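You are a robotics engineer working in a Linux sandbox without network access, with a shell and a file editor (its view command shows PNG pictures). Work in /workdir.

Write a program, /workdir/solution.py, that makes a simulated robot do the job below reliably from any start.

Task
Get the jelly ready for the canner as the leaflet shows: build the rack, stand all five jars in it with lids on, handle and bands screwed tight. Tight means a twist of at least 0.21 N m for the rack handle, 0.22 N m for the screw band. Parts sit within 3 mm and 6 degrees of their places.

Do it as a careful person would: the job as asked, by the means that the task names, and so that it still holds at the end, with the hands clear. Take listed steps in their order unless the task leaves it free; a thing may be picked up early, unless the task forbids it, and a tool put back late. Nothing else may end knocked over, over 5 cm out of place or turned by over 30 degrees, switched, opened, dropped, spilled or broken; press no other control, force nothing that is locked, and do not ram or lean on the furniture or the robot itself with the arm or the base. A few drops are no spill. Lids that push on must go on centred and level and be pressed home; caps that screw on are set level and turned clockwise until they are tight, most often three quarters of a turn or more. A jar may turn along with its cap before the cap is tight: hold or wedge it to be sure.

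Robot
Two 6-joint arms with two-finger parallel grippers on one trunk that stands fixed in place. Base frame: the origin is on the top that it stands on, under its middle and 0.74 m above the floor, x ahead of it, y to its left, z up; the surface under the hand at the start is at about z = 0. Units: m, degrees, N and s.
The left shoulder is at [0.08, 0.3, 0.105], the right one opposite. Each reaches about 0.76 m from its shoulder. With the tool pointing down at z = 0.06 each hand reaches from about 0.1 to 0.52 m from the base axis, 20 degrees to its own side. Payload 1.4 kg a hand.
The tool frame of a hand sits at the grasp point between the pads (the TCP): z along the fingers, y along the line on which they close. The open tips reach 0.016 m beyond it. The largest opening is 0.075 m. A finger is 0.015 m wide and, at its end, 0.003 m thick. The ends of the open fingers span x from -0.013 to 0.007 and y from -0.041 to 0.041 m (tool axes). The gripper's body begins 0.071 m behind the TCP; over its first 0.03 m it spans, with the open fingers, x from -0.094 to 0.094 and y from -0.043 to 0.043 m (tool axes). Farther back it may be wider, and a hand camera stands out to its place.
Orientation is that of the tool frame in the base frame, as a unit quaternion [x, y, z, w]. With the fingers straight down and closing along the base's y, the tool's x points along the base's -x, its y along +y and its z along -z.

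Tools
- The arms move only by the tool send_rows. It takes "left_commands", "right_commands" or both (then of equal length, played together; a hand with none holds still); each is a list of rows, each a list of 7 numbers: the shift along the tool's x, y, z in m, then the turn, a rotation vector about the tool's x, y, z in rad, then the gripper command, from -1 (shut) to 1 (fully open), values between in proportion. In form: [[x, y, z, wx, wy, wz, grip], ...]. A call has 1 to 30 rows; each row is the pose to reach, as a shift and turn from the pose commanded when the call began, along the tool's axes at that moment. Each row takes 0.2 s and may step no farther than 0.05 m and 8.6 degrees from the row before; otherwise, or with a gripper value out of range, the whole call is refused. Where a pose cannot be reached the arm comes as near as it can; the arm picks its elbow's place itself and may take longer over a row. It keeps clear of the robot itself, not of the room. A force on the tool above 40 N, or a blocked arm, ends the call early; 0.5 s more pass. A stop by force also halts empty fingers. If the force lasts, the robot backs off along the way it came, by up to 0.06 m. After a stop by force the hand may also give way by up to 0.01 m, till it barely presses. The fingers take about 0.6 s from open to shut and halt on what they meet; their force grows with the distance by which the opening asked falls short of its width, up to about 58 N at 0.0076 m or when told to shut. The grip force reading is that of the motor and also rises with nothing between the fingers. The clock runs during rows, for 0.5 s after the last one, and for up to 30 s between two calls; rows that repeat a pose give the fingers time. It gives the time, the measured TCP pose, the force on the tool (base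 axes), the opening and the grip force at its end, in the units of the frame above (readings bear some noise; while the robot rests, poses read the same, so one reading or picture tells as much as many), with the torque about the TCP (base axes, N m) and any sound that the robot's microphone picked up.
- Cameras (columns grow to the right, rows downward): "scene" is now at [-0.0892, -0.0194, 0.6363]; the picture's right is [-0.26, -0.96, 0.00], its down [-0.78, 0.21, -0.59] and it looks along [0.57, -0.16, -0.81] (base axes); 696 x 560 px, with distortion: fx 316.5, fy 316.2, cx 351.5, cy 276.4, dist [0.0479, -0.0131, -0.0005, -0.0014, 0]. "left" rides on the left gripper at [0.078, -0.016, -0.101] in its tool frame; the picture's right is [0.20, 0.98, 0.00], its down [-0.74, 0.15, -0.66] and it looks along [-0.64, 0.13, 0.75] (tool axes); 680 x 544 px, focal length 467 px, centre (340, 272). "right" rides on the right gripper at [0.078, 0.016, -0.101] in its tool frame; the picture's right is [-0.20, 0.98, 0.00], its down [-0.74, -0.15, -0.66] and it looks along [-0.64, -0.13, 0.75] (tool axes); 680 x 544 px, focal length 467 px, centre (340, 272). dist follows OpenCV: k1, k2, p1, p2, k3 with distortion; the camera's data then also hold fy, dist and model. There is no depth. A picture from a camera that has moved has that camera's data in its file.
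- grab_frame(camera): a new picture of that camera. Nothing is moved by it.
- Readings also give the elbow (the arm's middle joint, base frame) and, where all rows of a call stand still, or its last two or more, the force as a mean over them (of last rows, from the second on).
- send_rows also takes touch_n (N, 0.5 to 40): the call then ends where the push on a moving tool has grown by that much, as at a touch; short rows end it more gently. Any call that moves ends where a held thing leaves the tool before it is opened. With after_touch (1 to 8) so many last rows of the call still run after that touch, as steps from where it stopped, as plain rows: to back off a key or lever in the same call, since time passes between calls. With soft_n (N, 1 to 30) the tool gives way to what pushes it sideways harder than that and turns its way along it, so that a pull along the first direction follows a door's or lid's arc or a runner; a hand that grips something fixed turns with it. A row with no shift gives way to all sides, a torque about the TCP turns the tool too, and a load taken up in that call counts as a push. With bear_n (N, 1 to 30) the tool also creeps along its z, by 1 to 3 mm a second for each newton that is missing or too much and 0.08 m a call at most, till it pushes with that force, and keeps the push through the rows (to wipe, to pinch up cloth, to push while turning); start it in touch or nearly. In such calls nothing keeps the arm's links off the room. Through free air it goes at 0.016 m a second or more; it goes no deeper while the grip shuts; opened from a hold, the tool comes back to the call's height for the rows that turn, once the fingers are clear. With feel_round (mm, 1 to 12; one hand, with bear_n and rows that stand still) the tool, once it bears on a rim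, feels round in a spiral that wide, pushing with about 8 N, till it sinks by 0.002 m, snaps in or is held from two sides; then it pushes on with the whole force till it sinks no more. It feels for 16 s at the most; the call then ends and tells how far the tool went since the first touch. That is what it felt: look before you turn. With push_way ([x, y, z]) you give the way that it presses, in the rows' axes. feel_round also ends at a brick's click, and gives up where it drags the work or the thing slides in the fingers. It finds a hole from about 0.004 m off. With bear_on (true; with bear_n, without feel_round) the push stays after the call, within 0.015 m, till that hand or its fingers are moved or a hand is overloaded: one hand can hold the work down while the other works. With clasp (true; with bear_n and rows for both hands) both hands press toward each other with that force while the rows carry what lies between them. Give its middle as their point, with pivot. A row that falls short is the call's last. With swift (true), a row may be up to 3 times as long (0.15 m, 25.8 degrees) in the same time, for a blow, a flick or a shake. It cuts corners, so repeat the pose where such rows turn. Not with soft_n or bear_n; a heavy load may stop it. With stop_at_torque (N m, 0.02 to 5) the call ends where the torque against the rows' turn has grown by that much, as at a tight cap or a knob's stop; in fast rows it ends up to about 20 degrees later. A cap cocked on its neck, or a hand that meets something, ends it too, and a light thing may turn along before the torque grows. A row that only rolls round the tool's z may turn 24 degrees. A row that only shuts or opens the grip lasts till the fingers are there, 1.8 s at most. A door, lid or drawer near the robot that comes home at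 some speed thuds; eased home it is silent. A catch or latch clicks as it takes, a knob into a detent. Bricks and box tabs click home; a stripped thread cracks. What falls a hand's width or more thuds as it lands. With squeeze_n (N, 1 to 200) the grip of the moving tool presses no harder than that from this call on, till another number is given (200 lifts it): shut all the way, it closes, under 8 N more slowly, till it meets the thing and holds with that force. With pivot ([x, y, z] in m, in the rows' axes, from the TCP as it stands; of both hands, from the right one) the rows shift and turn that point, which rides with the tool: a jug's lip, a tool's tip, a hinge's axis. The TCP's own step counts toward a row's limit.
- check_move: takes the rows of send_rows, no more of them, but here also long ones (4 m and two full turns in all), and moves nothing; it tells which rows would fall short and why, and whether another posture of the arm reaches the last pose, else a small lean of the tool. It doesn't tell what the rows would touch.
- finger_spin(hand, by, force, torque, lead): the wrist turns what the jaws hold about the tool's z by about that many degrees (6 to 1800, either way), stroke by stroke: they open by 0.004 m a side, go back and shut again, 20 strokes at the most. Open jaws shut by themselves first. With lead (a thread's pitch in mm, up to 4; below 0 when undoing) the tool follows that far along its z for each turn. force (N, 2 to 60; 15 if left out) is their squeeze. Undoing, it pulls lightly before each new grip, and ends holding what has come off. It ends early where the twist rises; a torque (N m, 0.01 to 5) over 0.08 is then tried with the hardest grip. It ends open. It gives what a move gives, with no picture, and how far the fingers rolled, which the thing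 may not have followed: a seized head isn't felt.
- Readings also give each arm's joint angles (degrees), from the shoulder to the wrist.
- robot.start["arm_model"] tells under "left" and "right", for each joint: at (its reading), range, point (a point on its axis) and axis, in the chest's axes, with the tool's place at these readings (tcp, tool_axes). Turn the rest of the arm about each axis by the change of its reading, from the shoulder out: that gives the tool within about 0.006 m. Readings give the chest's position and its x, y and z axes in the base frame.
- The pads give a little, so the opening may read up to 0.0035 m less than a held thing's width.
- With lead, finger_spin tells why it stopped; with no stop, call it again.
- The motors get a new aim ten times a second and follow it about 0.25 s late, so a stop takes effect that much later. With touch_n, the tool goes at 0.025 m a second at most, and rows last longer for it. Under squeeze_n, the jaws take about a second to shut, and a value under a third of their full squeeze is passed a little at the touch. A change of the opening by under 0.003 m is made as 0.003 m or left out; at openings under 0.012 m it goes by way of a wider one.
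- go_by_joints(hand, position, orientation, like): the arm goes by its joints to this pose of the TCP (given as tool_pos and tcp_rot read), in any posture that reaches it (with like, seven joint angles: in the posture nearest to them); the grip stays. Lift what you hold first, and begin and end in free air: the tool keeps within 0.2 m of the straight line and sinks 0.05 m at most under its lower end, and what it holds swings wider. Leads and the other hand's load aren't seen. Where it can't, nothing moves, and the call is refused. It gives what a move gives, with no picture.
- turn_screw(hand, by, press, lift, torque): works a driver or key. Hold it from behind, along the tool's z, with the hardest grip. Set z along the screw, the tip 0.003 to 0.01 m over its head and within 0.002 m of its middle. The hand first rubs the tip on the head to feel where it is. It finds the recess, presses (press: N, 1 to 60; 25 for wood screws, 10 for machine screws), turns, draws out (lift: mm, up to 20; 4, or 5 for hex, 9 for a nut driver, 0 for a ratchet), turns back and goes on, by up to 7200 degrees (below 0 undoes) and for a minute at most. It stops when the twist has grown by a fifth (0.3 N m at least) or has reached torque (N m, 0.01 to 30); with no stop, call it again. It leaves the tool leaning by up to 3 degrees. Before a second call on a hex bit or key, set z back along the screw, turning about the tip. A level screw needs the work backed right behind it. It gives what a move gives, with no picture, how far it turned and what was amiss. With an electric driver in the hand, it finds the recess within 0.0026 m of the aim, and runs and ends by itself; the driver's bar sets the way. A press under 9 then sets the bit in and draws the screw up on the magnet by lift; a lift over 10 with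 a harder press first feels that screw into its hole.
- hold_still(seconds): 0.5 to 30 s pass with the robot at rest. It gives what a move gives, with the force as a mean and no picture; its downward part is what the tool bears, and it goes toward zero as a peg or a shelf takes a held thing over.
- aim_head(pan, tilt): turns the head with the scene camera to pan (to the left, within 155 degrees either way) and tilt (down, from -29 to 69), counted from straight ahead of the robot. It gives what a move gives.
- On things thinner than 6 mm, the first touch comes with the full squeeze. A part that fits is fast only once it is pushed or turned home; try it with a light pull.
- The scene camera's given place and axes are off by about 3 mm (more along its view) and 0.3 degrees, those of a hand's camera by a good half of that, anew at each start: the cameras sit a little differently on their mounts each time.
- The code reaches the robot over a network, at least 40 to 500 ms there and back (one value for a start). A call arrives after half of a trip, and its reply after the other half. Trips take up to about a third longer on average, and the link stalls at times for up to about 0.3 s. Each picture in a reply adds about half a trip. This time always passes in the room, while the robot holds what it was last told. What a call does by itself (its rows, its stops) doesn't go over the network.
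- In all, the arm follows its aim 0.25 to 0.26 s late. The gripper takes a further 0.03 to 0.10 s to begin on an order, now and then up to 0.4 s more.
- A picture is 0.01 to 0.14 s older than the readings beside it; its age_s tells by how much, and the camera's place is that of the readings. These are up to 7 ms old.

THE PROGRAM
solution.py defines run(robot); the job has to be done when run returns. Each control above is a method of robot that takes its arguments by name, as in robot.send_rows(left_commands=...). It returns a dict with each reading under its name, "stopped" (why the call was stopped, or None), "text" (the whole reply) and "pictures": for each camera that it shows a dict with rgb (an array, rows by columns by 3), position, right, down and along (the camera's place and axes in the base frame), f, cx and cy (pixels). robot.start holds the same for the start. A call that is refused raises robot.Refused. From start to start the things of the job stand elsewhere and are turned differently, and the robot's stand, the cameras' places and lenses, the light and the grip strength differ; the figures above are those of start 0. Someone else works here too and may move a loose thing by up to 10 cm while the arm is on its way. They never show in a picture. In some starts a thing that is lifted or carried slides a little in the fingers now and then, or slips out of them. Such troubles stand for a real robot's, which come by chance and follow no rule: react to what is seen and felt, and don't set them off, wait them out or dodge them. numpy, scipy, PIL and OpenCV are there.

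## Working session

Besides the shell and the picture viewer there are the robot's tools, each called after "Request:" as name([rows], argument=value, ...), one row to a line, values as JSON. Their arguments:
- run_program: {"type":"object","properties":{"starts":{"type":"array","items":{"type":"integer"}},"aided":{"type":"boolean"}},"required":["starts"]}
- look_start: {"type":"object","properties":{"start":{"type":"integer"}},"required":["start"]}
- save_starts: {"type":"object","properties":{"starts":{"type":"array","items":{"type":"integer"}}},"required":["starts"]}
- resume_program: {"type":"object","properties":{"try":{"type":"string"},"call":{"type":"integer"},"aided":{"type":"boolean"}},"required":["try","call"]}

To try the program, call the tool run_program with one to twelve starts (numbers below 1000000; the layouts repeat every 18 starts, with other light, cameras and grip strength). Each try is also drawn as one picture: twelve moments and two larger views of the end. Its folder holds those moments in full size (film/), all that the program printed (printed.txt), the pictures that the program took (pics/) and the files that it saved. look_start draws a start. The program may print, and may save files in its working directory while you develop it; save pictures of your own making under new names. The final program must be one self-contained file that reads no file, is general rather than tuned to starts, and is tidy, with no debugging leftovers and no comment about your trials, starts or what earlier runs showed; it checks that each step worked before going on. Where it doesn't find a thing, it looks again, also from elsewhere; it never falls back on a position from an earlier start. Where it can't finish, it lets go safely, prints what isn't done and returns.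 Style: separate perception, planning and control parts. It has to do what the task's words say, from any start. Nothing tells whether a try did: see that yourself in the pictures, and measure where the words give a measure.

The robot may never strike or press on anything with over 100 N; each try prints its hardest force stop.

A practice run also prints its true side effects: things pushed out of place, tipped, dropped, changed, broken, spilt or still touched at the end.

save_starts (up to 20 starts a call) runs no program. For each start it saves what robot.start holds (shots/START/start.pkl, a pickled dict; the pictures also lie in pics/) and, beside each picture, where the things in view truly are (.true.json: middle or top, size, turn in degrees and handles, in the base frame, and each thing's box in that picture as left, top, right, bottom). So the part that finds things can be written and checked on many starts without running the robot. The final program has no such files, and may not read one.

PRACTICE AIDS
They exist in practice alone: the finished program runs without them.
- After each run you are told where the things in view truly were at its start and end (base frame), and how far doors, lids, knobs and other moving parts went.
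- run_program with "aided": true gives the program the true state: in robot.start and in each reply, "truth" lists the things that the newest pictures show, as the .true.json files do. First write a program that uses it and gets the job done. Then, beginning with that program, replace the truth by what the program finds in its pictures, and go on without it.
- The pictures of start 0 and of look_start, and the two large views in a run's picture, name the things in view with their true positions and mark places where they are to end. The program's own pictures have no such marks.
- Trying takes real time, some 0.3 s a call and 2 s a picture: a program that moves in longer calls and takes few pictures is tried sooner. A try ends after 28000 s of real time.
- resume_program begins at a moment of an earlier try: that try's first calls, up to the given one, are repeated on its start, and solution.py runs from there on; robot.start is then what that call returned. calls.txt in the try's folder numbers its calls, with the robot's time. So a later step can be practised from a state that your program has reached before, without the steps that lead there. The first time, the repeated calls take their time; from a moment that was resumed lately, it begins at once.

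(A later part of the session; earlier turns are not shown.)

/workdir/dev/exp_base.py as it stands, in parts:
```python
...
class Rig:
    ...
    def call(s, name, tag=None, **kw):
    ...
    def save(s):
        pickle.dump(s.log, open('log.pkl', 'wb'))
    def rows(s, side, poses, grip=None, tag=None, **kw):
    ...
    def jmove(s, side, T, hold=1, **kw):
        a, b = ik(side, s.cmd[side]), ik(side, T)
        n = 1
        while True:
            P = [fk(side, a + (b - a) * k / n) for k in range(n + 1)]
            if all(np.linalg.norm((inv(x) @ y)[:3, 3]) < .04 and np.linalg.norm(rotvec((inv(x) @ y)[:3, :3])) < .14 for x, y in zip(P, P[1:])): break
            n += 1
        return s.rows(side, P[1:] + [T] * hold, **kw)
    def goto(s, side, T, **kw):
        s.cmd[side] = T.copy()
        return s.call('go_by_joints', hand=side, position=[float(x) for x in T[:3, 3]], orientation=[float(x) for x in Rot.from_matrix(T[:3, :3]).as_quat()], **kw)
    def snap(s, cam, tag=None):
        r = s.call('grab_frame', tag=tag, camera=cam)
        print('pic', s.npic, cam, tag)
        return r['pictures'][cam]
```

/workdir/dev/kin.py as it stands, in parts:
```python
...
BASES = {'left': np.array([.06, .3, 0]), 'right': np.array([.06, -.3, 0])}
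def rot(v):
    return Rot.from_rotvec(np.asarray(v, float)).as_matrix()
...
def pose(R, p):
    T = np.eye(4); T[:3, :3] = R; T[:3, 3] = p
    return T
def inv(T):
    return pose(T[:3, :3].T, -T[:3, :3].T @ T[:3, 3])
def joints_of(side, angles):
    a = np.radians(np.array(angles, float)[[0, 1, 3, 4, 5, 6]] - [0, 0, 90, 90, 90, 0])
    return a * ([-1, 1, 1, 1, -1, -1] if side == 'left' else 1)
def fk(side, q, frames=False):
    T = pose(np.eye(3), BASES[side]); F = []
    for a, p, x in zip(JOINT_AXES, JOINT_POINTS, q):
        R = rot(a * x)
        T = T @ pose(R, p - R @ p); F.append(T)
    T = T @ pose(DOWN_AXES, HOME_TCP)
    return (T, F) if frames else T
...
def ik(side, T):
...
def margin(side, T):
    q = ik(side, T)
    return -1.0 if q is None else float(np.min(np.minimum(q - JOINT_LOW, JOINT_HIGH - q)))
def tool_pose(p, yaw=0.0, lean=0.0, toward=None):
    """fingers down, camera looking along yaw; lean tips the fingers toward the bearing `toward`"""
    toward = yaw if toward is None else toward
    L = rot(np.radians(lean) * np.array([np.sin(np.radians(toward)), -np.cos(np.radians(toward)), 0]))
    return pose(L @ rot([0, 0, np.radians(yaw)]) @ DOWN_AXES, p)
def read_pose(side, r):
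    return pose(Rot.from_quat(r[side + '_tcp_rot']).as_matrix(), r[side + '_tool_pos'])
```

View /workdir/tmp/b.png

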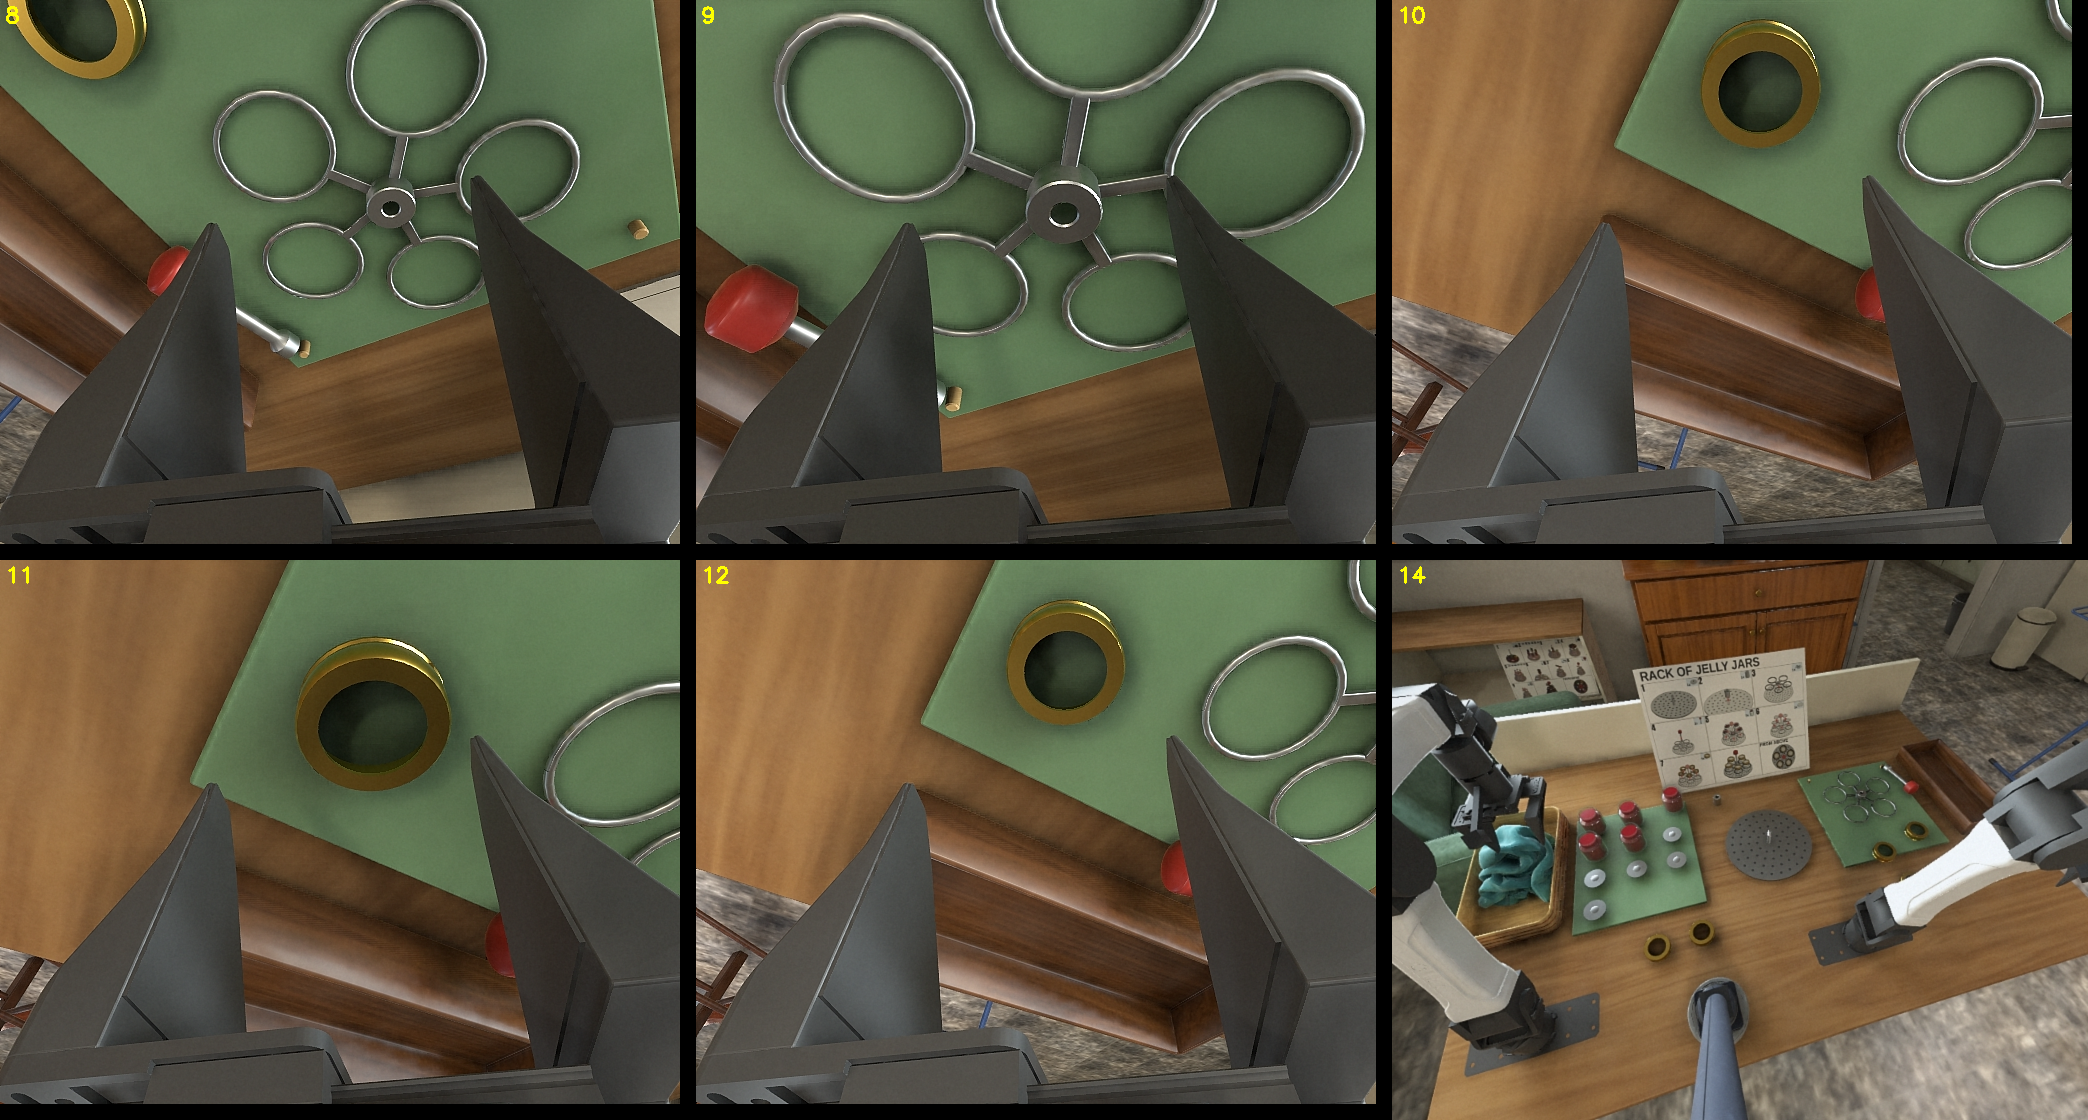

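View /workdir/tmp/c.png

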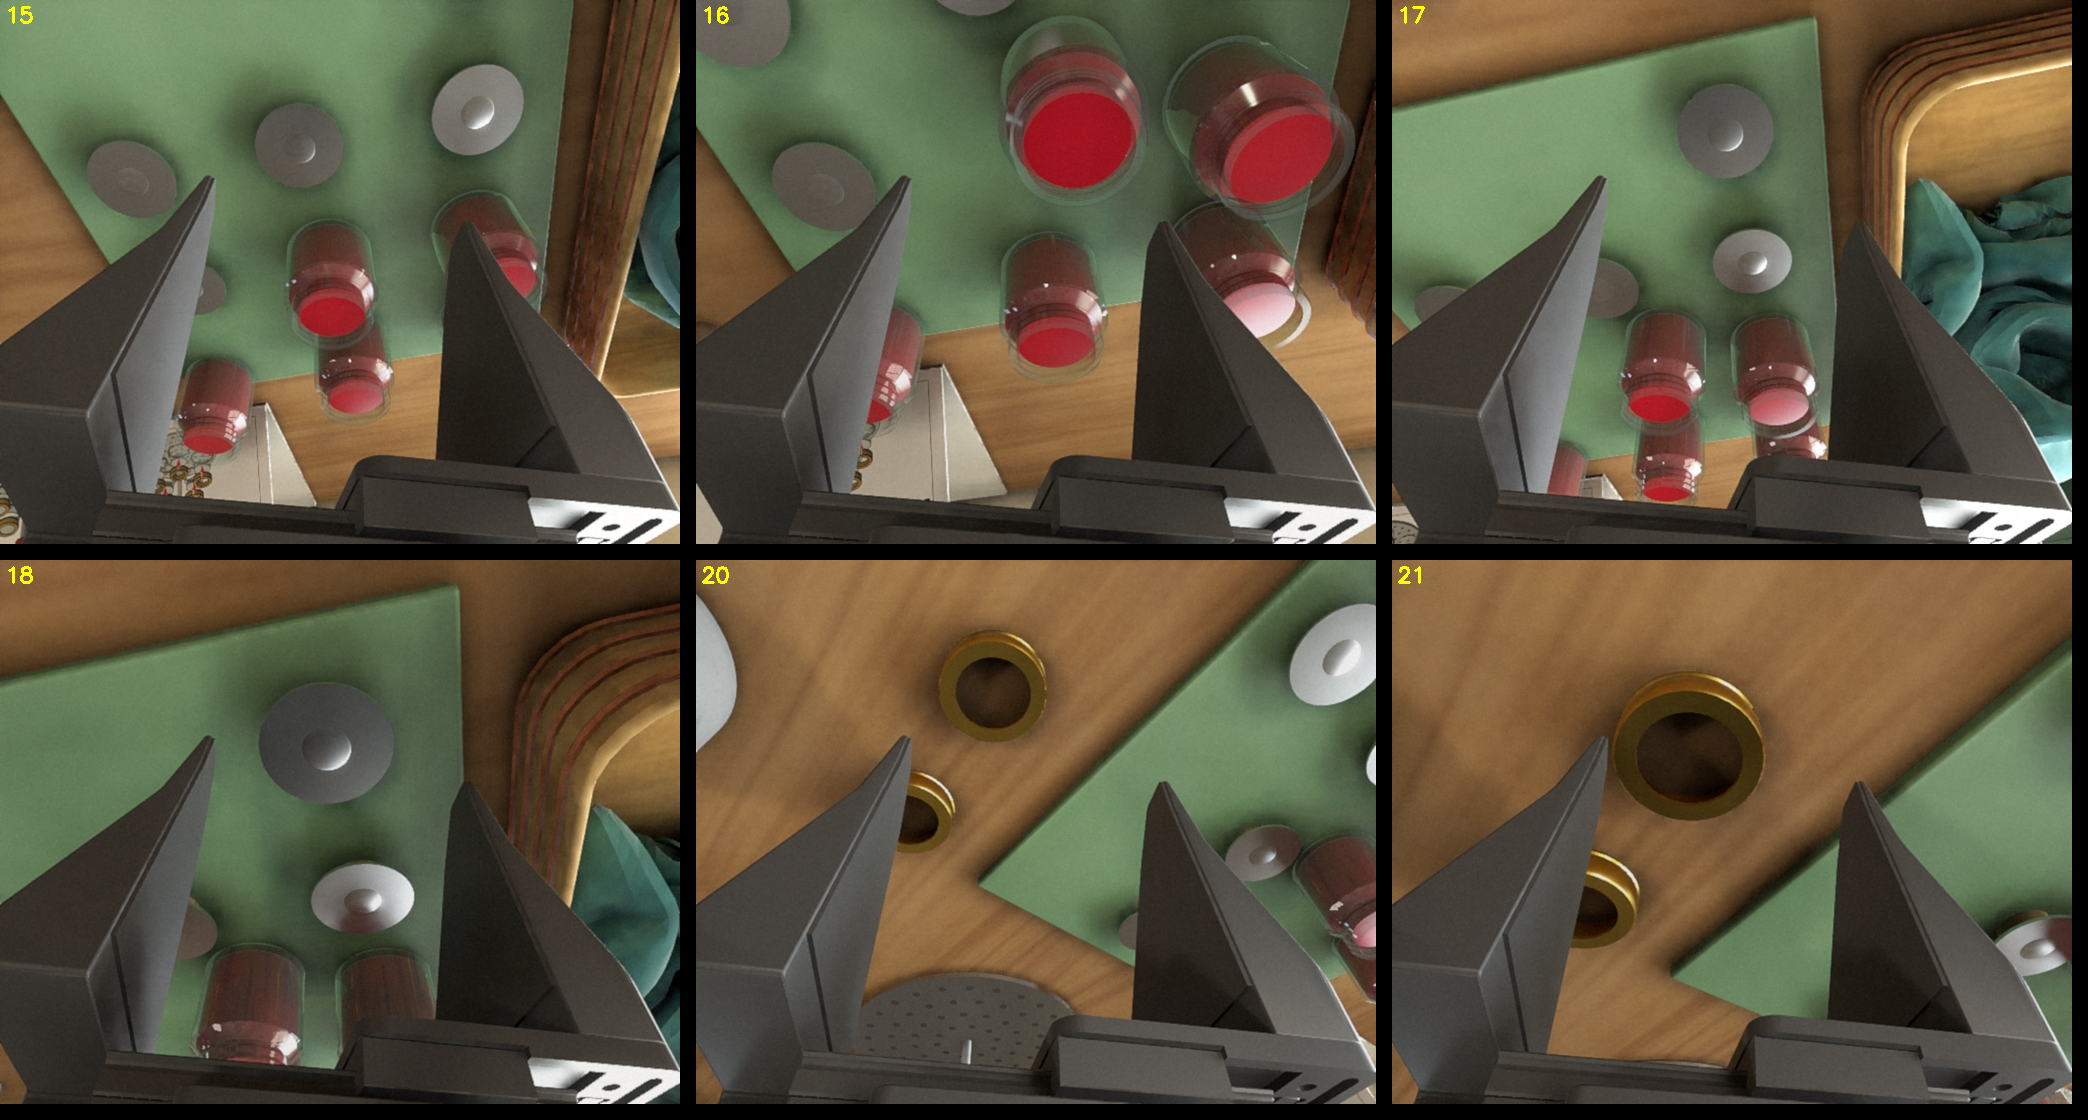

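```bash
cd /workdir; cat > dev/ana.py <<'EOF'
import sys, glob, os, pickle, json, cv2, numpy as np
sys.path.insert(0,'/workdir/dev')
from kin import *
np.set_printoptions(precision=4,suppress=True,linewidth=170)
def load(run):
    run=sorted(glob.glob(f'/workdir/runs/{run}*'))[0]
    log=pickle.load(open(run+'/log.pkl','rb'))
    fs=sorted([f for f in glob.glob(f'{run}/pics/*.png') if not os.path.basename(f).startswith('000_')],key=lambda f:int(os.path.basename(f).split('_')[0]))
    pics=[e for e in log if 'pic' in e]
    assert len(fs)==len(pics),(len(fs),len(pics))
    for e,f in zip(pics,fs):
        e['cam']=list(e['pic'])[0]; e['p']=e['pic'][e['cam']]; e['file']=f
    return log,pics
def rgb(e): return cv2.imread(e['file'])[:,:,::-1].copy()
def campose(p): 
    M=np.column_stack([p['right'],p['down'],p['along']]); U,_,V=np.linalg.svd(M)
    return pose(U@V,p['position'])
def holes(img):
    g=cv2.GaussianBlur(img.astype(np.float32).mean(2),(0,0),.8)
    bg=cv2.morphologyEx(g,cv2.MORPH_CLOSE,cv2.getStructuringElement(cv2.MORPH_ELLIPSE,(31,31)))
    m=((bg-g)>.2*bg).astype(np.uint8)
    n,lab,st,c=cv2.connectedComponentsWithStats(m)
    out=[]
    for i in range(1,n):
        x,y,w,h,a=st[i]
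        if a<20 or a>700 or x==0 or y==0: continue
        ys,xs=np.nonzero(lab[y:y+h,x:x+w]==i); C=np.cov(xs,ys); ev=np.linalg.eigvalsh(C)
        if ev[0]<=0 or ev[1]/ev[0]>6 or a/(4*np.pi*np.sqrt(ev.prod()))<.95: continue
        col=img[y:y+h,x:x+w][lab[y:y+h,x:x+w]==i].mean(0)
        if col.max()-col.min()>.25*col.max(): continue
        out.append(c[i])
    return np.array(out)
EOF
python3 - <<'EOF'
import sys; sys.path.insert(0,'/workdir/dev')
from ana import *
from scipy.optimize import least_squares
log,pics=load('004')
for e in pics[:3]:
    print((inv(read_pose('right',e['read']))@campose(e['p']))[:3].ravel())
e=pics[0]; uv=holes(rgb(e)); C=campose(e['p']); f=e['p']['f']
def back(C,uv,z):
    d=np.c_[(uv-[340,272]+.5)/f,np.ones(len(uv))]@C[:3,:3].T
    return C[:3,3]+d*((z-C[2,3])/d[:,2])[:,None]
P=back(C,uv,.004)[:,:2]; c=np.array([.323,-.193]); 
P=P[np.linalg.norm(P-c,axis=1)<.12]; print(len(P),P.mean(0))
import itertools
print(np.sort(np.linalg.norm(P-np.median(P,0),axis=1)))
im=np.full((800,800,3),255,np.uint8)
for p in P: cv2.circle(im,tuple(((p-c)*3000+400).astype(int)),5,(0,0,0),-1)
cv2.imwrite('/workdir/tmp/a.png',im)
EOF
```

```text
[-0.2045 -0.7372 -0.644   0.0781  0.9789 -0.1543 -0.1342  0.0165 -0.0004 -0.6578  0.7532 -0.1013]
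[-0.2045 -0.7374 -0.6437  0.0777  0.9789 -0.1559 -0.1324  0.0159 -0.0027 -0.6572  0.7537 -0.1011]
[-0.2039 -0.7368 -0.6447  0.0778  0.979  -0.1528 -0.1351  0.0161  0.0011 -0.6587  0.7524 -0.101 ]
65 [ 0.3134 -0.1991]
[0.0172 0.0195 0.0207 0.0248 0.0275 0.0306 0.0338 0.0371 0.0376 0.0379 0.0381 0.0383 0.0402 0.0417 0.0436 0.0463 0.0472 0.0509 0.0511 0.0542 0.0551 0.0567 0.0571 0.0575
 0.0576 0.0576 0.058  0.0588 0.0594 0.0606 0.0622 0.0626 0.065  0.0658 0.0677 0.0696 0.0702 0.073  0.0732 0.0753 0.0759 0.0771 0.0772 0.0775 0.0775 0.0782 0.0785 0.0792
 0.0802 0.0804 0.0818 0.0827 0.0834 0.0852 0.0857 0.0872 0.0889 0.0895 0.0917 0.0918 0.0937 0.0945 0.0956 0.0963 0.0974]
```

```bash
cd /workdir; python3 - <<'EOF'
import sys; sys.path.insert(0,'/workdir/dev')
from ana import *
from scipy.optimize import least_squares
log,pics=load('004')
e=pics[0]; uv=holes(rgb(e)); C=campose(e['p']); f=e['p']['f']
def back(C,uv,z):
    d=np.c_[(uv-[340,272]+.5)/f,np.ones(len(uv))]@C[:3,:3].T
    return C[:3,3]+d*((z-C[2,3])/d[:,2])[:,None]
P=back(C,uv,.004)[:,:2]; c=np.array([.323,-.193]); 
k=np.linalg.norm(P-c,axis=1)<.12; uv=uv[k]; P=P[k]
c=back(C,np.array([[370,203.]]),.004)[0,:2]; print(c)
r=np.linalg.norm(P-c,axis=1); print(np.sort(r))
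ring=np.digitize(r,[.04,.06,.08]); print(np.bincount(ring))
def res(x):
    C2=pose(rot([x[0],x[1],0])@C[:3,:3],C[:3,3]); Q=back(C2,uv,.004)[:,:2]-x[2:4]
    return np.linalg.norm(Q,axis=1)-x[4:8][ring]
s=least_squares(res,[0,0,*c,.03,.05,.07,.09],loss='soft_l1',f_scale=.0003); x=s.x; print(np.degrees(x[:2]),x[2:],np.abs(s.fun).max())
C2=pose(rot([x[0],x[1],0])@C[:3,:3],C[:3,3]); Q=back(C2,uv,.004)[:,:2]-x[2:4]
for k in range(4):
    a=np.sort(np.degrees(np.arctan2(Q[ring==k,1],Q[ring==k,0]))); print(k,np.round(a,1),np.median(np.diff(a)),360/np.median(np.diff(a)))
# outer edge
for p in [(183.5,165),(560.5,155),(370,322.5)]:
    print(np.linalg.norm(back(C2,np.array([p]),.004)[0,:2]-x[2:4]))
EOF
```

```text
[ 0.3163 -0.1945]
[0.0268 0.0271 0.0272 0.0273 0.0274 0.0275 0.0279 0.0282 0.0286 0.0461 0.0462 0.0464 0.0465 0.0466 0.0469 0.0469 0.0471 0.0471 0.0474 0.0475 0.0478 0.0479 0.0483 0.0483
 0.0648 0.065  0.0655 0.0655 0.0663 0.0663 0.0663 0.0664 0.0666 0.0668 0.0671 0.0672 0.0673 0.0676 0.0679 0.068  0.0683 0.0684 0.0836 0.0838 0.0838 0.0842 0.0845 0.0851
 0.0855 0.0863 0.0864 0.0865 0.0865 0.0868 0.0869 0.0872 0.0874 0.0875 0.0875 0.0877 0.0877 0.0879 0.0881 0.0883 0.0884]
[ 9 15 18 23]
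[-0.7054 -2.907 ] [ 0.3333 -0.1983  0.0289  0.0496  0.0703  0.0909] 0.0001197274601185544
0 [-173.6 -137.5 -101.4  -65.3  -29.5   42.6   78.5  114.6  150.6] 36.021619386377274 9.993998219195706
1 [-161.4 -137.4 -113.4  -89.5  -65.5  -41.4  -17.4    6.6   30.5   54.5   78.6  102.6  126.5  150.5  174.5] 23.99176013962234 15.005151681450032
2 [-173.4 -155.5 -137.4 -119.4 -101.5  -83.4  -65.4  -47.5  -29.4  -11.5    6.6   24.5   42.6   96.5  114.6  132.6  150.6  168.6] 18.017181177665307 19.98092800699967
3 [-166.2 -151.8 -137.5 -123.1 -108.6  -94.2  -79.9  -65.4  -51.   -36.6  -22.2   -7.9    6.6   21.    35.4   78.5   93.   107.3  121.7  136.1  150.6  165.   179.4] 14.40987946646299 24.982859907874346
0.10703845742821942
0.107782454563078
0.10765786823166333
```

```bash
cd /workdir; cat >> dev/ana.py <<'EOF'
from scipy.spatial import cKDTree
from scipy.optimize import least_squares
HOLES=np.array([[r*np.cos(2*np.pi*k/n),r*np.sin(2*np.pi*k/n)] for r,n in ((.028,10),(.048,15),(.068,20),(.088,25)) for k in range(n)])
def back(C,uv,z,f=467.1):
    d=np.c_[(np.asarray(uv,float)-[340,272]+.5)/f,np.ones(len(uv))]@C[:3,:3].T
    return C[:3,3]+d*((z-C[2,3])/d[:,2])[:,None]
def proj(C,P,f=467.1):
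    X=(P-C[:3,3])@C[:3,:3]; return X[:,:2]/X[:,2:]*f+[339.5,271.5]
def plate_pnp(img,C,c,z=.004):
    uv=holes(img)
    if len(uv)<10: return None
    P=back(C,uv,z)[:,:2]; k=np.linalg.norm(P-c,axis=1)<.125; uv=uv[k]; P=P[k]
    if len(P)<10: return None
    tree=cKDTree(HOLES); tp=cKDTree(P); best=(0,)
    dn=tp.query(P,7)[0][:,1:].mean(1)
    Z=P@[1,1j]; M=HOLES@[1,1j]
    for a in np.argsort(dn)[:3]:
        b=tp.query(P[a],2)[1][1]
        for i in [i for i in range(70) if (np.degrees(np.angle(M[i]))+.1)%360<72]:
            for j in tree.query(HOLES[i],7)[1][1:]:
                s=(M[j]-M[i])/(Z[b]-Z[a])
                if not .8<abs(s)<1.25: continue
                W=(Z-Z[a])*s+M[i]; Q=np.c_[W.real,W.imag]; ok=True
                for rad in (.04,.06,.09,.3,.3):
                    d,ix=tree.query(Q); g=(d<.004)&(np.abs(Z-Z[a])<rad)
                    if g.sum()<6: ok=False;break
                    if rad<.05:
                        A=np.linalg.lstsq(np.c_[P[g],np.ones(g.sum())],HOLES[ix[g]],rcond=None)[0]; Q=np.c_[P,np.ones(len(P))]@A
                    else:
                        H=cv2.findHomography(P[g],HOLES[ix[g]])[0]
                        if H is None: ok=False;break
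                        Q=cv2.perspectiveTransform(P[None],H)[0]
                if not ok: continue
                d,ix=tree.query(Q); g=d<.0008
                if g.sum()>best[0]: best=(g.sum(),g,ix)
        if best[0]>.8*len(P): break
    if best[0]<10: return None
    n,g,ix=best; K=np.array([[467.1,0,339.5],[0,467.1,271.5],[0,0,1]])
    X=np.c_[HOLES[ix[g]],np.zeros(n)]
    _,rv,tv=cv2.solvePnP(X,uv[g],K,None,flags=cv2.SOLVEPNP_IPPE); rv,tv=cv2.solvePnPRefineLM(X,uv[g],K,None,rv,tv)
    T=pose(rot(rv.ravel()),tv.ravel()); err=np.sqrt(np.mean((proj(inv(T),X)-uv[g])**2))
    return T,n,len(P),err
EOF
cat > dev/e2.py <<'EOF'
def run(robot):
    R = Rig(robot); rng = np.random.default_rng(1)
    c = np.array([t for t in robot.start['truth'] if 'plate' in t['name']][0]['centre'])
    try:
        for side, sg in (('right', -1), ('left', 1)):
            if np.linalg.norm(c[:2] - BASES[side][:2]) > .45: continue
            home = read_pose(side, R.r); home[2, 3] = .14
            R.goto(side, home)
            b = np.degrees(np.arctan2(*(c - BASES[side])[1::-1]))
            n = 0
            while n < 22:
                yaw = b + rng.uniform(-105, 105); lean = rng.uniform(-12, 35)
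                d = np.array([np.cos(np.radians(yaw)), np.sin(np.radians(yaw)), 0])
                p = c * [1, 1, 0] - d * rng.uniform(-.02, .08) + [*rng.uniform(-.04, .04, 2), rng.uniform(.1, .17)]
                T = tool_pose(p, yaw, lean, b + rng.uniform(-40, 40))
                if margin(side, T) < .03: continue
                a0, a1 = ik(side, R.cmd[side]), ik(side, T)
                if min(fk(side, a0 + (a1 - a0) * k / 10)[2, 3] for k in range(11)) < .09: continue
                R.jmove(side, T, hold=2); R.snap(side, 'plate'); n += 1
            T = tool_pose(c * [1, 1, 0] + [0, 0, .1], b); T[:3, 3] += T[:3, 0] * .04
            R.jmove(side, T); q = ik(side, T)
            for j in range(6):
                for s in (1, -1):
                    R.rows(side, [fk(side, q + s * .04 * np.eye(6)[j])] * 2 + [fk(side, q + s * .02 * np.eye(6)[j]), T, T], tag='back'); R.snap(side, f'back{j}{s}')
            for k in list(range(1, 7)) + list(range(5, -7, -1)):
                R.rows(side, [fk(side, q + np.radians(.2) * k)], tag='step')
            R.call('hold_still', seconds=2, tag='hold')
            R.jmove(side, tool_pose([.06, sg * .6, .15], sg * 90))
    finally:
        R.save()
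EOF
cat dev/kin.py dev/exp_base.py dev/e2.py > solution.py
```

```text
(no output)
```

Request:
run_program(starts=[0,12,30], aided=true)

```text
start 0: the program ran to its end; ended at 151 s after 90 calls; force stops 0; side effects: kt shirt is still touched; picture: runs/005_start0/film.png
truly, at the start (base frame, m): canning rack plate middle [0.323, -0.193, 0.026], turned 8.0 degrees; rack spacer middle [0.484, -0.102, 0.013], turned -142.0 degrees; jar divider middle [0.406, -0.475, 0.015], turned -90.0 degrees; small jelly jar middle [0.472, 0.203, 0.039], turned -90.0 degrees; flat jar lid middle [0.397, 0.027, 0.019], turned -90.0 degrees; small jelly jar middle [0.472, 0.115, 0.039], turned -90.0 degrees; flat jar lid middle [0.322, 0.203, 0.019], turned -90.0 degrees; small jelly jar middle [0.495, 0.01, 0.039], turned 158.0 degrees; flat jar lid middle [0.322, 0.115, 0.019], turned -90.0 degrees; small jelly jar middle [0.397, 0.203, 0.039], turned -90.0 degrees; flat jar lid middle [0.322, 0.027, 0.019], turned -90.0 degrees; small jelly jar middle [0.397, 0.115, 0.039], turned -90.0 degrees; flat jar lid middle [0.247, 0.203, 0.019], turned -90.0 degrees; screw band middle [0.141, 0.092, 0.007], turned 70.0 degrees; screw band middle [0.147, 0.004, 0.007], turned -56.0 degrees; screw band middle [0.254, -0.546, 0.015], turned 3.0 degrees
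truly, at the end (base frame, m): canning rack plate middle [0.323, -0.193, 0.026], turned 8.0 degrees; rack spacer middle [0.484, -0.102, 0.013], turned -142.0 degrees; jar divider middle [0.406, -0.475, 0.015], turned -90.0 degrees; small jelly jar middle [0.472, 0.203, 0.039], turned -90.0 degrees; flat jar lid middle [0.397, 0.027, 0.019], turned -90.0 degrees; small jelly jar middle [0.472, 0.115, 0.039], turned -90.0 degrees; flat jar lid middle [0.322, 0.203, 0.019], turned -90.0 degrees; small jelly jar middle [0.495, 0.01, 0.039], turned 158.0 degrees; flat jar lid middle [0.322, 0.115, 0.019], turned -90.0 degrees; small jelly jar middle [0.397, 0.203, 0.039], turned -90.0 degrees; flat jar lid middle [0.322, 0.027, 0.019], turned -90.0 degrees; small jelly jar middle [0.397, 0.115, 0.039], turned -90.0 degrees; flat jar lid middle [0.247, 0.203, 0.019], turned -90.0 degrees; rack handle middle [0.421, -0.6, 0.021], turned 9.0 degrees; screw band middle [0.141, 0.092, 0.007], turned 70.0 degrees; screw band middle [0.147, 0.004, 0.007], turned -56.0 degrees
pic 1 right plate
pic 2 right plate
pic 3 right plate
pic 4 right plate
pic 5 right plate
pic 6 right plate
pic 7 right plate
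pic 8 right plate
pic 9 right plate
pic 10 right plate
pic 11 right plate
pic 12 right plate
pic 13 right plate
pic 14 right plate
pic 15 right plate
pic 16 right plate
pic 17 right plate
pic 18 right plate
pic 19 right plate
pic 20 right plate
pic 21 right plate
pic 22 right plate
pic 23 right back01
pic 24 right back0-1
pic 25 right back11
pic 26 right back1-1
pic 27 right back21
pic 28 right back2-1
pic 29 right back31
pic 30 right back3-1
pic 31 right back41
pic 32 right back4-1
pic 33 right back51
pic 34 right back5-1

start 12: the program ran to its end; ended at 323 s after 180 calls; force stops 0; side effects: none; picture: runs/005_start12/film.png
truly, at the start (base frame, m): canning rack plate middle [0.3, 0.02, 0.026], turned -90.0 degrees; rack spacer middle [0.452, 0.012, 0.013], turned 37.0 degrees; jar divider middle [0.356, -0.275, 0.015], turned -90.0 degrees; small jelly jar middle [0.422, 0.403, 0.039], turned -90.0 degrees; flat jar lid middle [0.347, 0.227, 0.019], turned -90.0 degrees; small jelly jar middle [0.422, 0.315, 0.039], turned -90.0 degrees; flat jar lid middle [0.272, 0.403, 0.019], turned -90.0 degrees; small jelly jar middle [0.435, 0.201, 0.039], turned -62.0 degrees; flat jar lid middle [0.272, 0.315, 0.019], turned -90.0 degrees; small jelly jar middle [0.347, 0.403, 0.039], turned -90.0 degrees; flat jar lid middle [0.272, 0.227, 0.019], turned -90.0 degrees; small jelly jar middle [0.347, 0.315, 0.039], turned -90.0 degrees; rack handle middle [0.421, -0.41, 0.018], turned -83.0 degrees; screw band middle [0.153, 0.278, 0.013], turned -61.0 degrees; screw band middle [0.182, 0.195, 0.015], turned 57.0 degrees; screw band middle [0.102, -0.154, 0.007], turned -113.0 degrees
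truly, at the end (base frame, m): canning rack plate middle [0.3, 0.02, 0.026], turned -90.0 degrees; rack spacer middle [0.452, 0.012, 0.013], turned 37.0 degrees; jar divider middle [0.356, -0.275, 0.015], turned -90.0 degrees; small jelly jar middle [0.422, 0.403, 0.039], turned -90.0 degrees; flat jar lid middle [0.347, 0.227, 0.019], turned -90.0 degrees; small jelly jar middle [0.422, 0.315, 0.039], turned -90.0 degrees; flat jar lid middle [0.272, 0.403, 0.019], turned -90.0 degrees; small jelly jar middle [0.435, 0.201, 0.039], turned -62.0 degrees; flat jar lid middle [0.272, 0.315, 0.019], turned -90.0 degrees; small jelly jar middle [0.347, 0.403, 0.039], turned -90.0 degrees; flat jar lid middle [0.272, 0.227, 0.019], turned -90.0 degrees; small jelly jar middle [0.347, 0.315, 0.039], turned -90.0 degrees; flat jar lid middle [0.197, 0.403, 0.019], turned -90.0 degrees; rack handle middle [0.421, -0.41, 0.018], turned -83.0 degrees; screw band middle [0.153, 0.278, 0.013], turned -61.0 degrees; screw band middle [0.182, 0.195, 0.015], turned 57.0 degrees
pic 1 right plate
pic 2 right plate
pic 3 right plate
pic 4 right plate
pic 5 right plate
pic 6 right plate
pic 7 right plate
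pic 8 right plate
pic 9 right plate
pic 10 right plate
pic 11 right plate
pic 12 right plate
pic 13 right plate
pic 14 right plate
pic 15 right plate
pic 16 right plate
pic 17 right plate
pic 18 right plate
pic 19 right plate
pic 20 right plate
pic 21 right plate
pic 22 right plate
pic 23 right back01
pic 24 right back0-1
pic 25 right back11
pic 26 right back1-1
pic 27 right back21
pic 28 right back2-1
pic 29 right back31
pic 30 right back3-1
pic 31 right back41
pic 32 right back4-1
pic 33 right back51
pic 34 right back5-1
pic 35 left plate
pic 36 left plate
pic 37 left plate
pic 38 left plate
pic 39 left plate
pic 40 left plate
pic 41 left plate
pic 42 left plate
pic 43 left plate
pic 44 left plate
pic 45 left plate
pic 46 left plate
pic 47 left plate
pic 48 left plate
pic 49 left plate
pic 50 left plate
pic 51 left plate
pic 52 left plate
pic 53 left plate
pic 54 left plate
pic 55 left plate
pic 56 left plate
pic 57 left back01
pic 58 left back0-1
pic 59 left back11
pic 60 left back1-1
pic 61 left back21
pic 62 left back2-1
pic 63 left back31
pic 64 left back3-1
pic 65 left back41
pic 66 left back4-1
pic 67 left back51
pic 68 left back5-1

start 30: the program ran to its end; ended at 237 s after 180 calls; force stops 0; side effects: none; picture: runs/005_start30/film.png
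truly, at the start (base frame, m): canning rack plate middle [0.3, 0.02, 0.026], turned -90.0 degrees; rack spacer middle [0.452, 0.012, 0.013], turned 37.0 degrees; jar divider middle [0.356, -0.275, 0.015], turned -90.0 degrees; small jelly jar middle [0.422, 0.403, 0.039], turned -90.0 degrees; flat jar lid middle [0.347, 0.227, 0.019], turned -90.0 degrees; small jelly jar middle [0.422, 0.315, 0.039], turned -90.0 degrees; flat jar lid middle [0.272, 0.403, 0.019], turned -90.0 degrees; small jelly jar middle [0.435, 0.201, 0.039], turned -62.0 degrees; flat jar lid middle [0.272, 0.315, 0.019], turned -90.0 degrees; small jelly jar middle [0.347, 0.403, 0.039], turned -90.0 degrees; flat jar lid middle [0.272, 0.227, 0.019], turned -90.0 degrees; small jelly jar middle [0.347, 0.315, 0.039], turned -90.0 degrees; rack handle middle [0.421, -0.41, 0.018], turned -83.0 degrees; screw band middle [0.153, 0.278, 0.013], turned -61.0 degrees; screw band middle [0.182, 0.195, 0.015], turned 57.0 degrees; screw band middle [0.102, -0.154, 0.007], turned -113.0 degrees
truly, at the end (base frame, m): canning rack plate middle [0.3, 0.02, 0.026], turned -90.0 degrees; rack spacer middle [0.452, 0.012, 0.013], turned 37.0 degrees; jar divider middle [0.356, -0.275, 0.015], turned -90.0 degrees; small jelly jar middle [0.422, 0.403, 0.039], turned -90.0 degrees; flat jar lid middle [0.347, 0.227, 0.019], turned -90.0 degrees; small jelly jar middle [0.422, 0.315, 0.039], turned -90.0 degrees; flat jar lid middle [0.272, 0.403, 0.019], turned -90.0 degrees; small jelly jar middle [0.435, 0.201, 0.039], turned -62.0 degrees; flat jar lid middle [0.272, 0.315, 0.019], turned -90.0 degrees; small jelly jar middle [0.347, 0.403, 0.039], turned -90.0 degrees; flat jar lid middle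 [0.272, 0.227, 0.019], turned -90.0 degrees; small jelly jar middle [0.347, 0.315, 0.039], turned -90.0 degrees; flat jar lid middle [0.197, 0.403, 0.019], turned -90.0 degrees; rack handle middle [0.421, -0.41, 0.018], turned -83.0 degrees; screw band middle [0.153, 0.278, 0.013], turned -61.0 degrees; screw band middle [0.182, 0.195, 0.015], turned 57.0 degrees
pic 1 right plate
pic 2 right plate
pic 3 right plate
pic 4 right plate
pic 5 right plate
pic 6 right plate
pic 7 right plate
pic 8 right plate
pic 9 right plate
pic 10 right plate
pic 11 right plate
pic 12 right plate
pic 13 right plate
pic 14 right plate
pic 15 right plate
pic 16 right plate
pic 17 right plate
pic 18 right plate
pic 19 right plate
pic 20 right plate
pic 21 right plate
pic 22 right plate
pic 23 right back01
pic 24 right back0-1
pic 25 right back11
pic 26 right back1-1
pic 27 right back21
pic 28 right back2-1
pic 29 right back31
pic 30 right back3-1
pic 31 right back41
pic 32 right back4-1
pic 33 right back51
pic 34 right back5-1
pic 35 left plate
pic 36 left plate
pic 37 left plate
pic 38 left plate
pic 39 left plate
pic 40 left plate
pic 41 left plate
pic 42 left plate
pic 43 left plate
pic 44 left plate
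pic 45 left plate
pic 46 left plate
pic 47 left plate
pic 48 left plate
pic 49 left plate
pic 50 left plate
pic 51 left plate
pic 52 left plate
pic 53 left plate
pic 54 left plate
pic 55 left plate
pic 56 left plate
pic 57 left back01
pic 58 left back0-1
pic 59 left back11
pic 60 left back1-1
pic 61 left back21
pic 62 left back2-1
pic 63 left back31
pic 64 left back3-1
pic 65 left back41
pic 66 left back4-1
pic 67 left back51
pic 68 left back5-1
```

```bash
cd /workdir; ls runs; grep -h NOTE runs/00[567]*/printed.txt | cut -c1-250 | head; cat > dev/a2.py <<'EOF'
import sys; sys.path.insert(0,'/workdir/dev')
from ana import *
out=[]
for run in sys.argv[1:]:
  log,pics=load(run)
  for e in pics:
    side=e['cam']; t=[t for t in e['truth'] if 'plate' in t['name']]
    if not t: continue
    t=t[0]
    C=campose(e['p']); r=plate_pnp(rgb(e),C,np.array(t['centre'][:2]))
    if r is None: print('fail',run,e['npic']); continue
    T,n,m,err=r
    W=C@T; yaw=np.arctan2(W[1,0],W[0,0]); d=(np.degrees(yaw)-t['yaw']+36)%72-36
    out.append(dict(run=run,side=side,T=T,n=n,err=err,C=C,q=joints_of(side,e['read'][side+'_joint angles']),qc=ik(side,e['cmd'][side]),truth=t,tag=e['tag'],dyaw=d,read=e['read']))
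pickle.dump(out,open('/workdir/tmp/cal.pkl','wb'))
for o in out[::12]: print(o['run'],o['side'],o['n'],round(o['err'],2),o['dyaw'],o['truth']['centre'],o['truth']['yaw'])
EOF
python3 dev/a2.py 005 006 007
```

```text
002_start15
003_start0
004_start0
005_start0
005_start12
005_start30
fail 005 1Traceback (most recent call last):
  File "/workdir/dev/a2.py", line 5, in <module>
    log,pics=load(run)
             ~~~~^^^^^
  File "/workdir/dev/ana.py", line 6, in load
    run=sorted(glob.glob(f'/workdir/runs/{run}*'))[0]
        ~~~~~~~~~~~~~~~~~~~~~~~~~~~~~~~~~~~~~~~~~~^^^
IndexError: list index out of range
```

```bash
cd /workdir; ls -l --time-style=full-iso runs/005_start*/printed.txt runs/005_start*/ -d; sed -i 's/^        print(.pic., s.npic, cam, tag)$//' dev/exp_base.py; python3 dev/a2.py 005_start0 005_start12 005_start30
```

```text
drwxr-xr-x 4 agent agent 4096 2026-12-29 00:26:23.259350211 +0000 runs/005_start0/
-rw-r--r-- 1 agent agent  655 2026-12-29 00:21:08.351336928 +0000 runs/005_start0/printed.txt
drwxr-xr-x 4 agent agent 4096 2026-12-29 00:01:51.979288155 +0000 runs/005_start12/
-rw-r--r-- 1 agent agent 1285 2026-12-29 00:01:08.507286321 +0000 runs/005_start12/printed.txt
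drwxr-xr-x 4 agent agent 4096 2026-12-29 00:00:44.875285324 +0000 runs/005_start30/
-rw-r--r-- 1 agent agent 1285 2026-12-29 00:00:06.087283688 +0000 runs/005_start30/printed.txt
fail 005_start0 1
005_start0 right 24 0.06 -1.1309013789129807 [0.323, -0.193, 0.026] 8.0
005_start0 right 57 0.13 -0.7147079939944376 [0.323, -0.193, 0.026] 8.0
005_start0 right 59 0.07 -1.4286146071109016 [0.323, -0.193, 0.026] 8.0
005_start12 right 58 0.07 -0.11301781364574026 [0.3, 0.02, 0.026] -90.0
005_start12 right 45 0.07 0.1311678191204919 [0.3, 0.02, 0.026] -90.0
005_start12 right 60 0.16 -0.1181058399187549 [0.3, 0.02, 0.026] -90.0
005_start12 left 25 0.05 0.09428432612898519 [0.3, 0.02, 0.026] -90.0
005_start12 left 56 0.08 0.22226152733185245 [0.3, 0.02, 0.026] -90.0
005_start12 left 60 0.12 0.41894110477385027 [0.3, 0.02, 0.026] -90.0
005_start30 right 20 0.08 0.20968774759967346 [0.3, 0.02, 0.026] -90.0
005_start30 right 60 0.1 -0.17844535127724725 [0.3, 0.02, 0.026] -90.0
005_start30 right 57 0.07 -0.22335393990692864 [0.3, 0.02, 0.026] -90.0
005_start30 left 41 0.09 0.21323147687583344 [0.3, 0.02, 0.026] -90.0
005_start30 left 30 0.08 0.23576442058239877 [0.3, 0.02, 0.026] -90.0
005_start30 left 61 0.14 0.26462443041285155 [0.3, 0.02, 0.026] -90.0
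```

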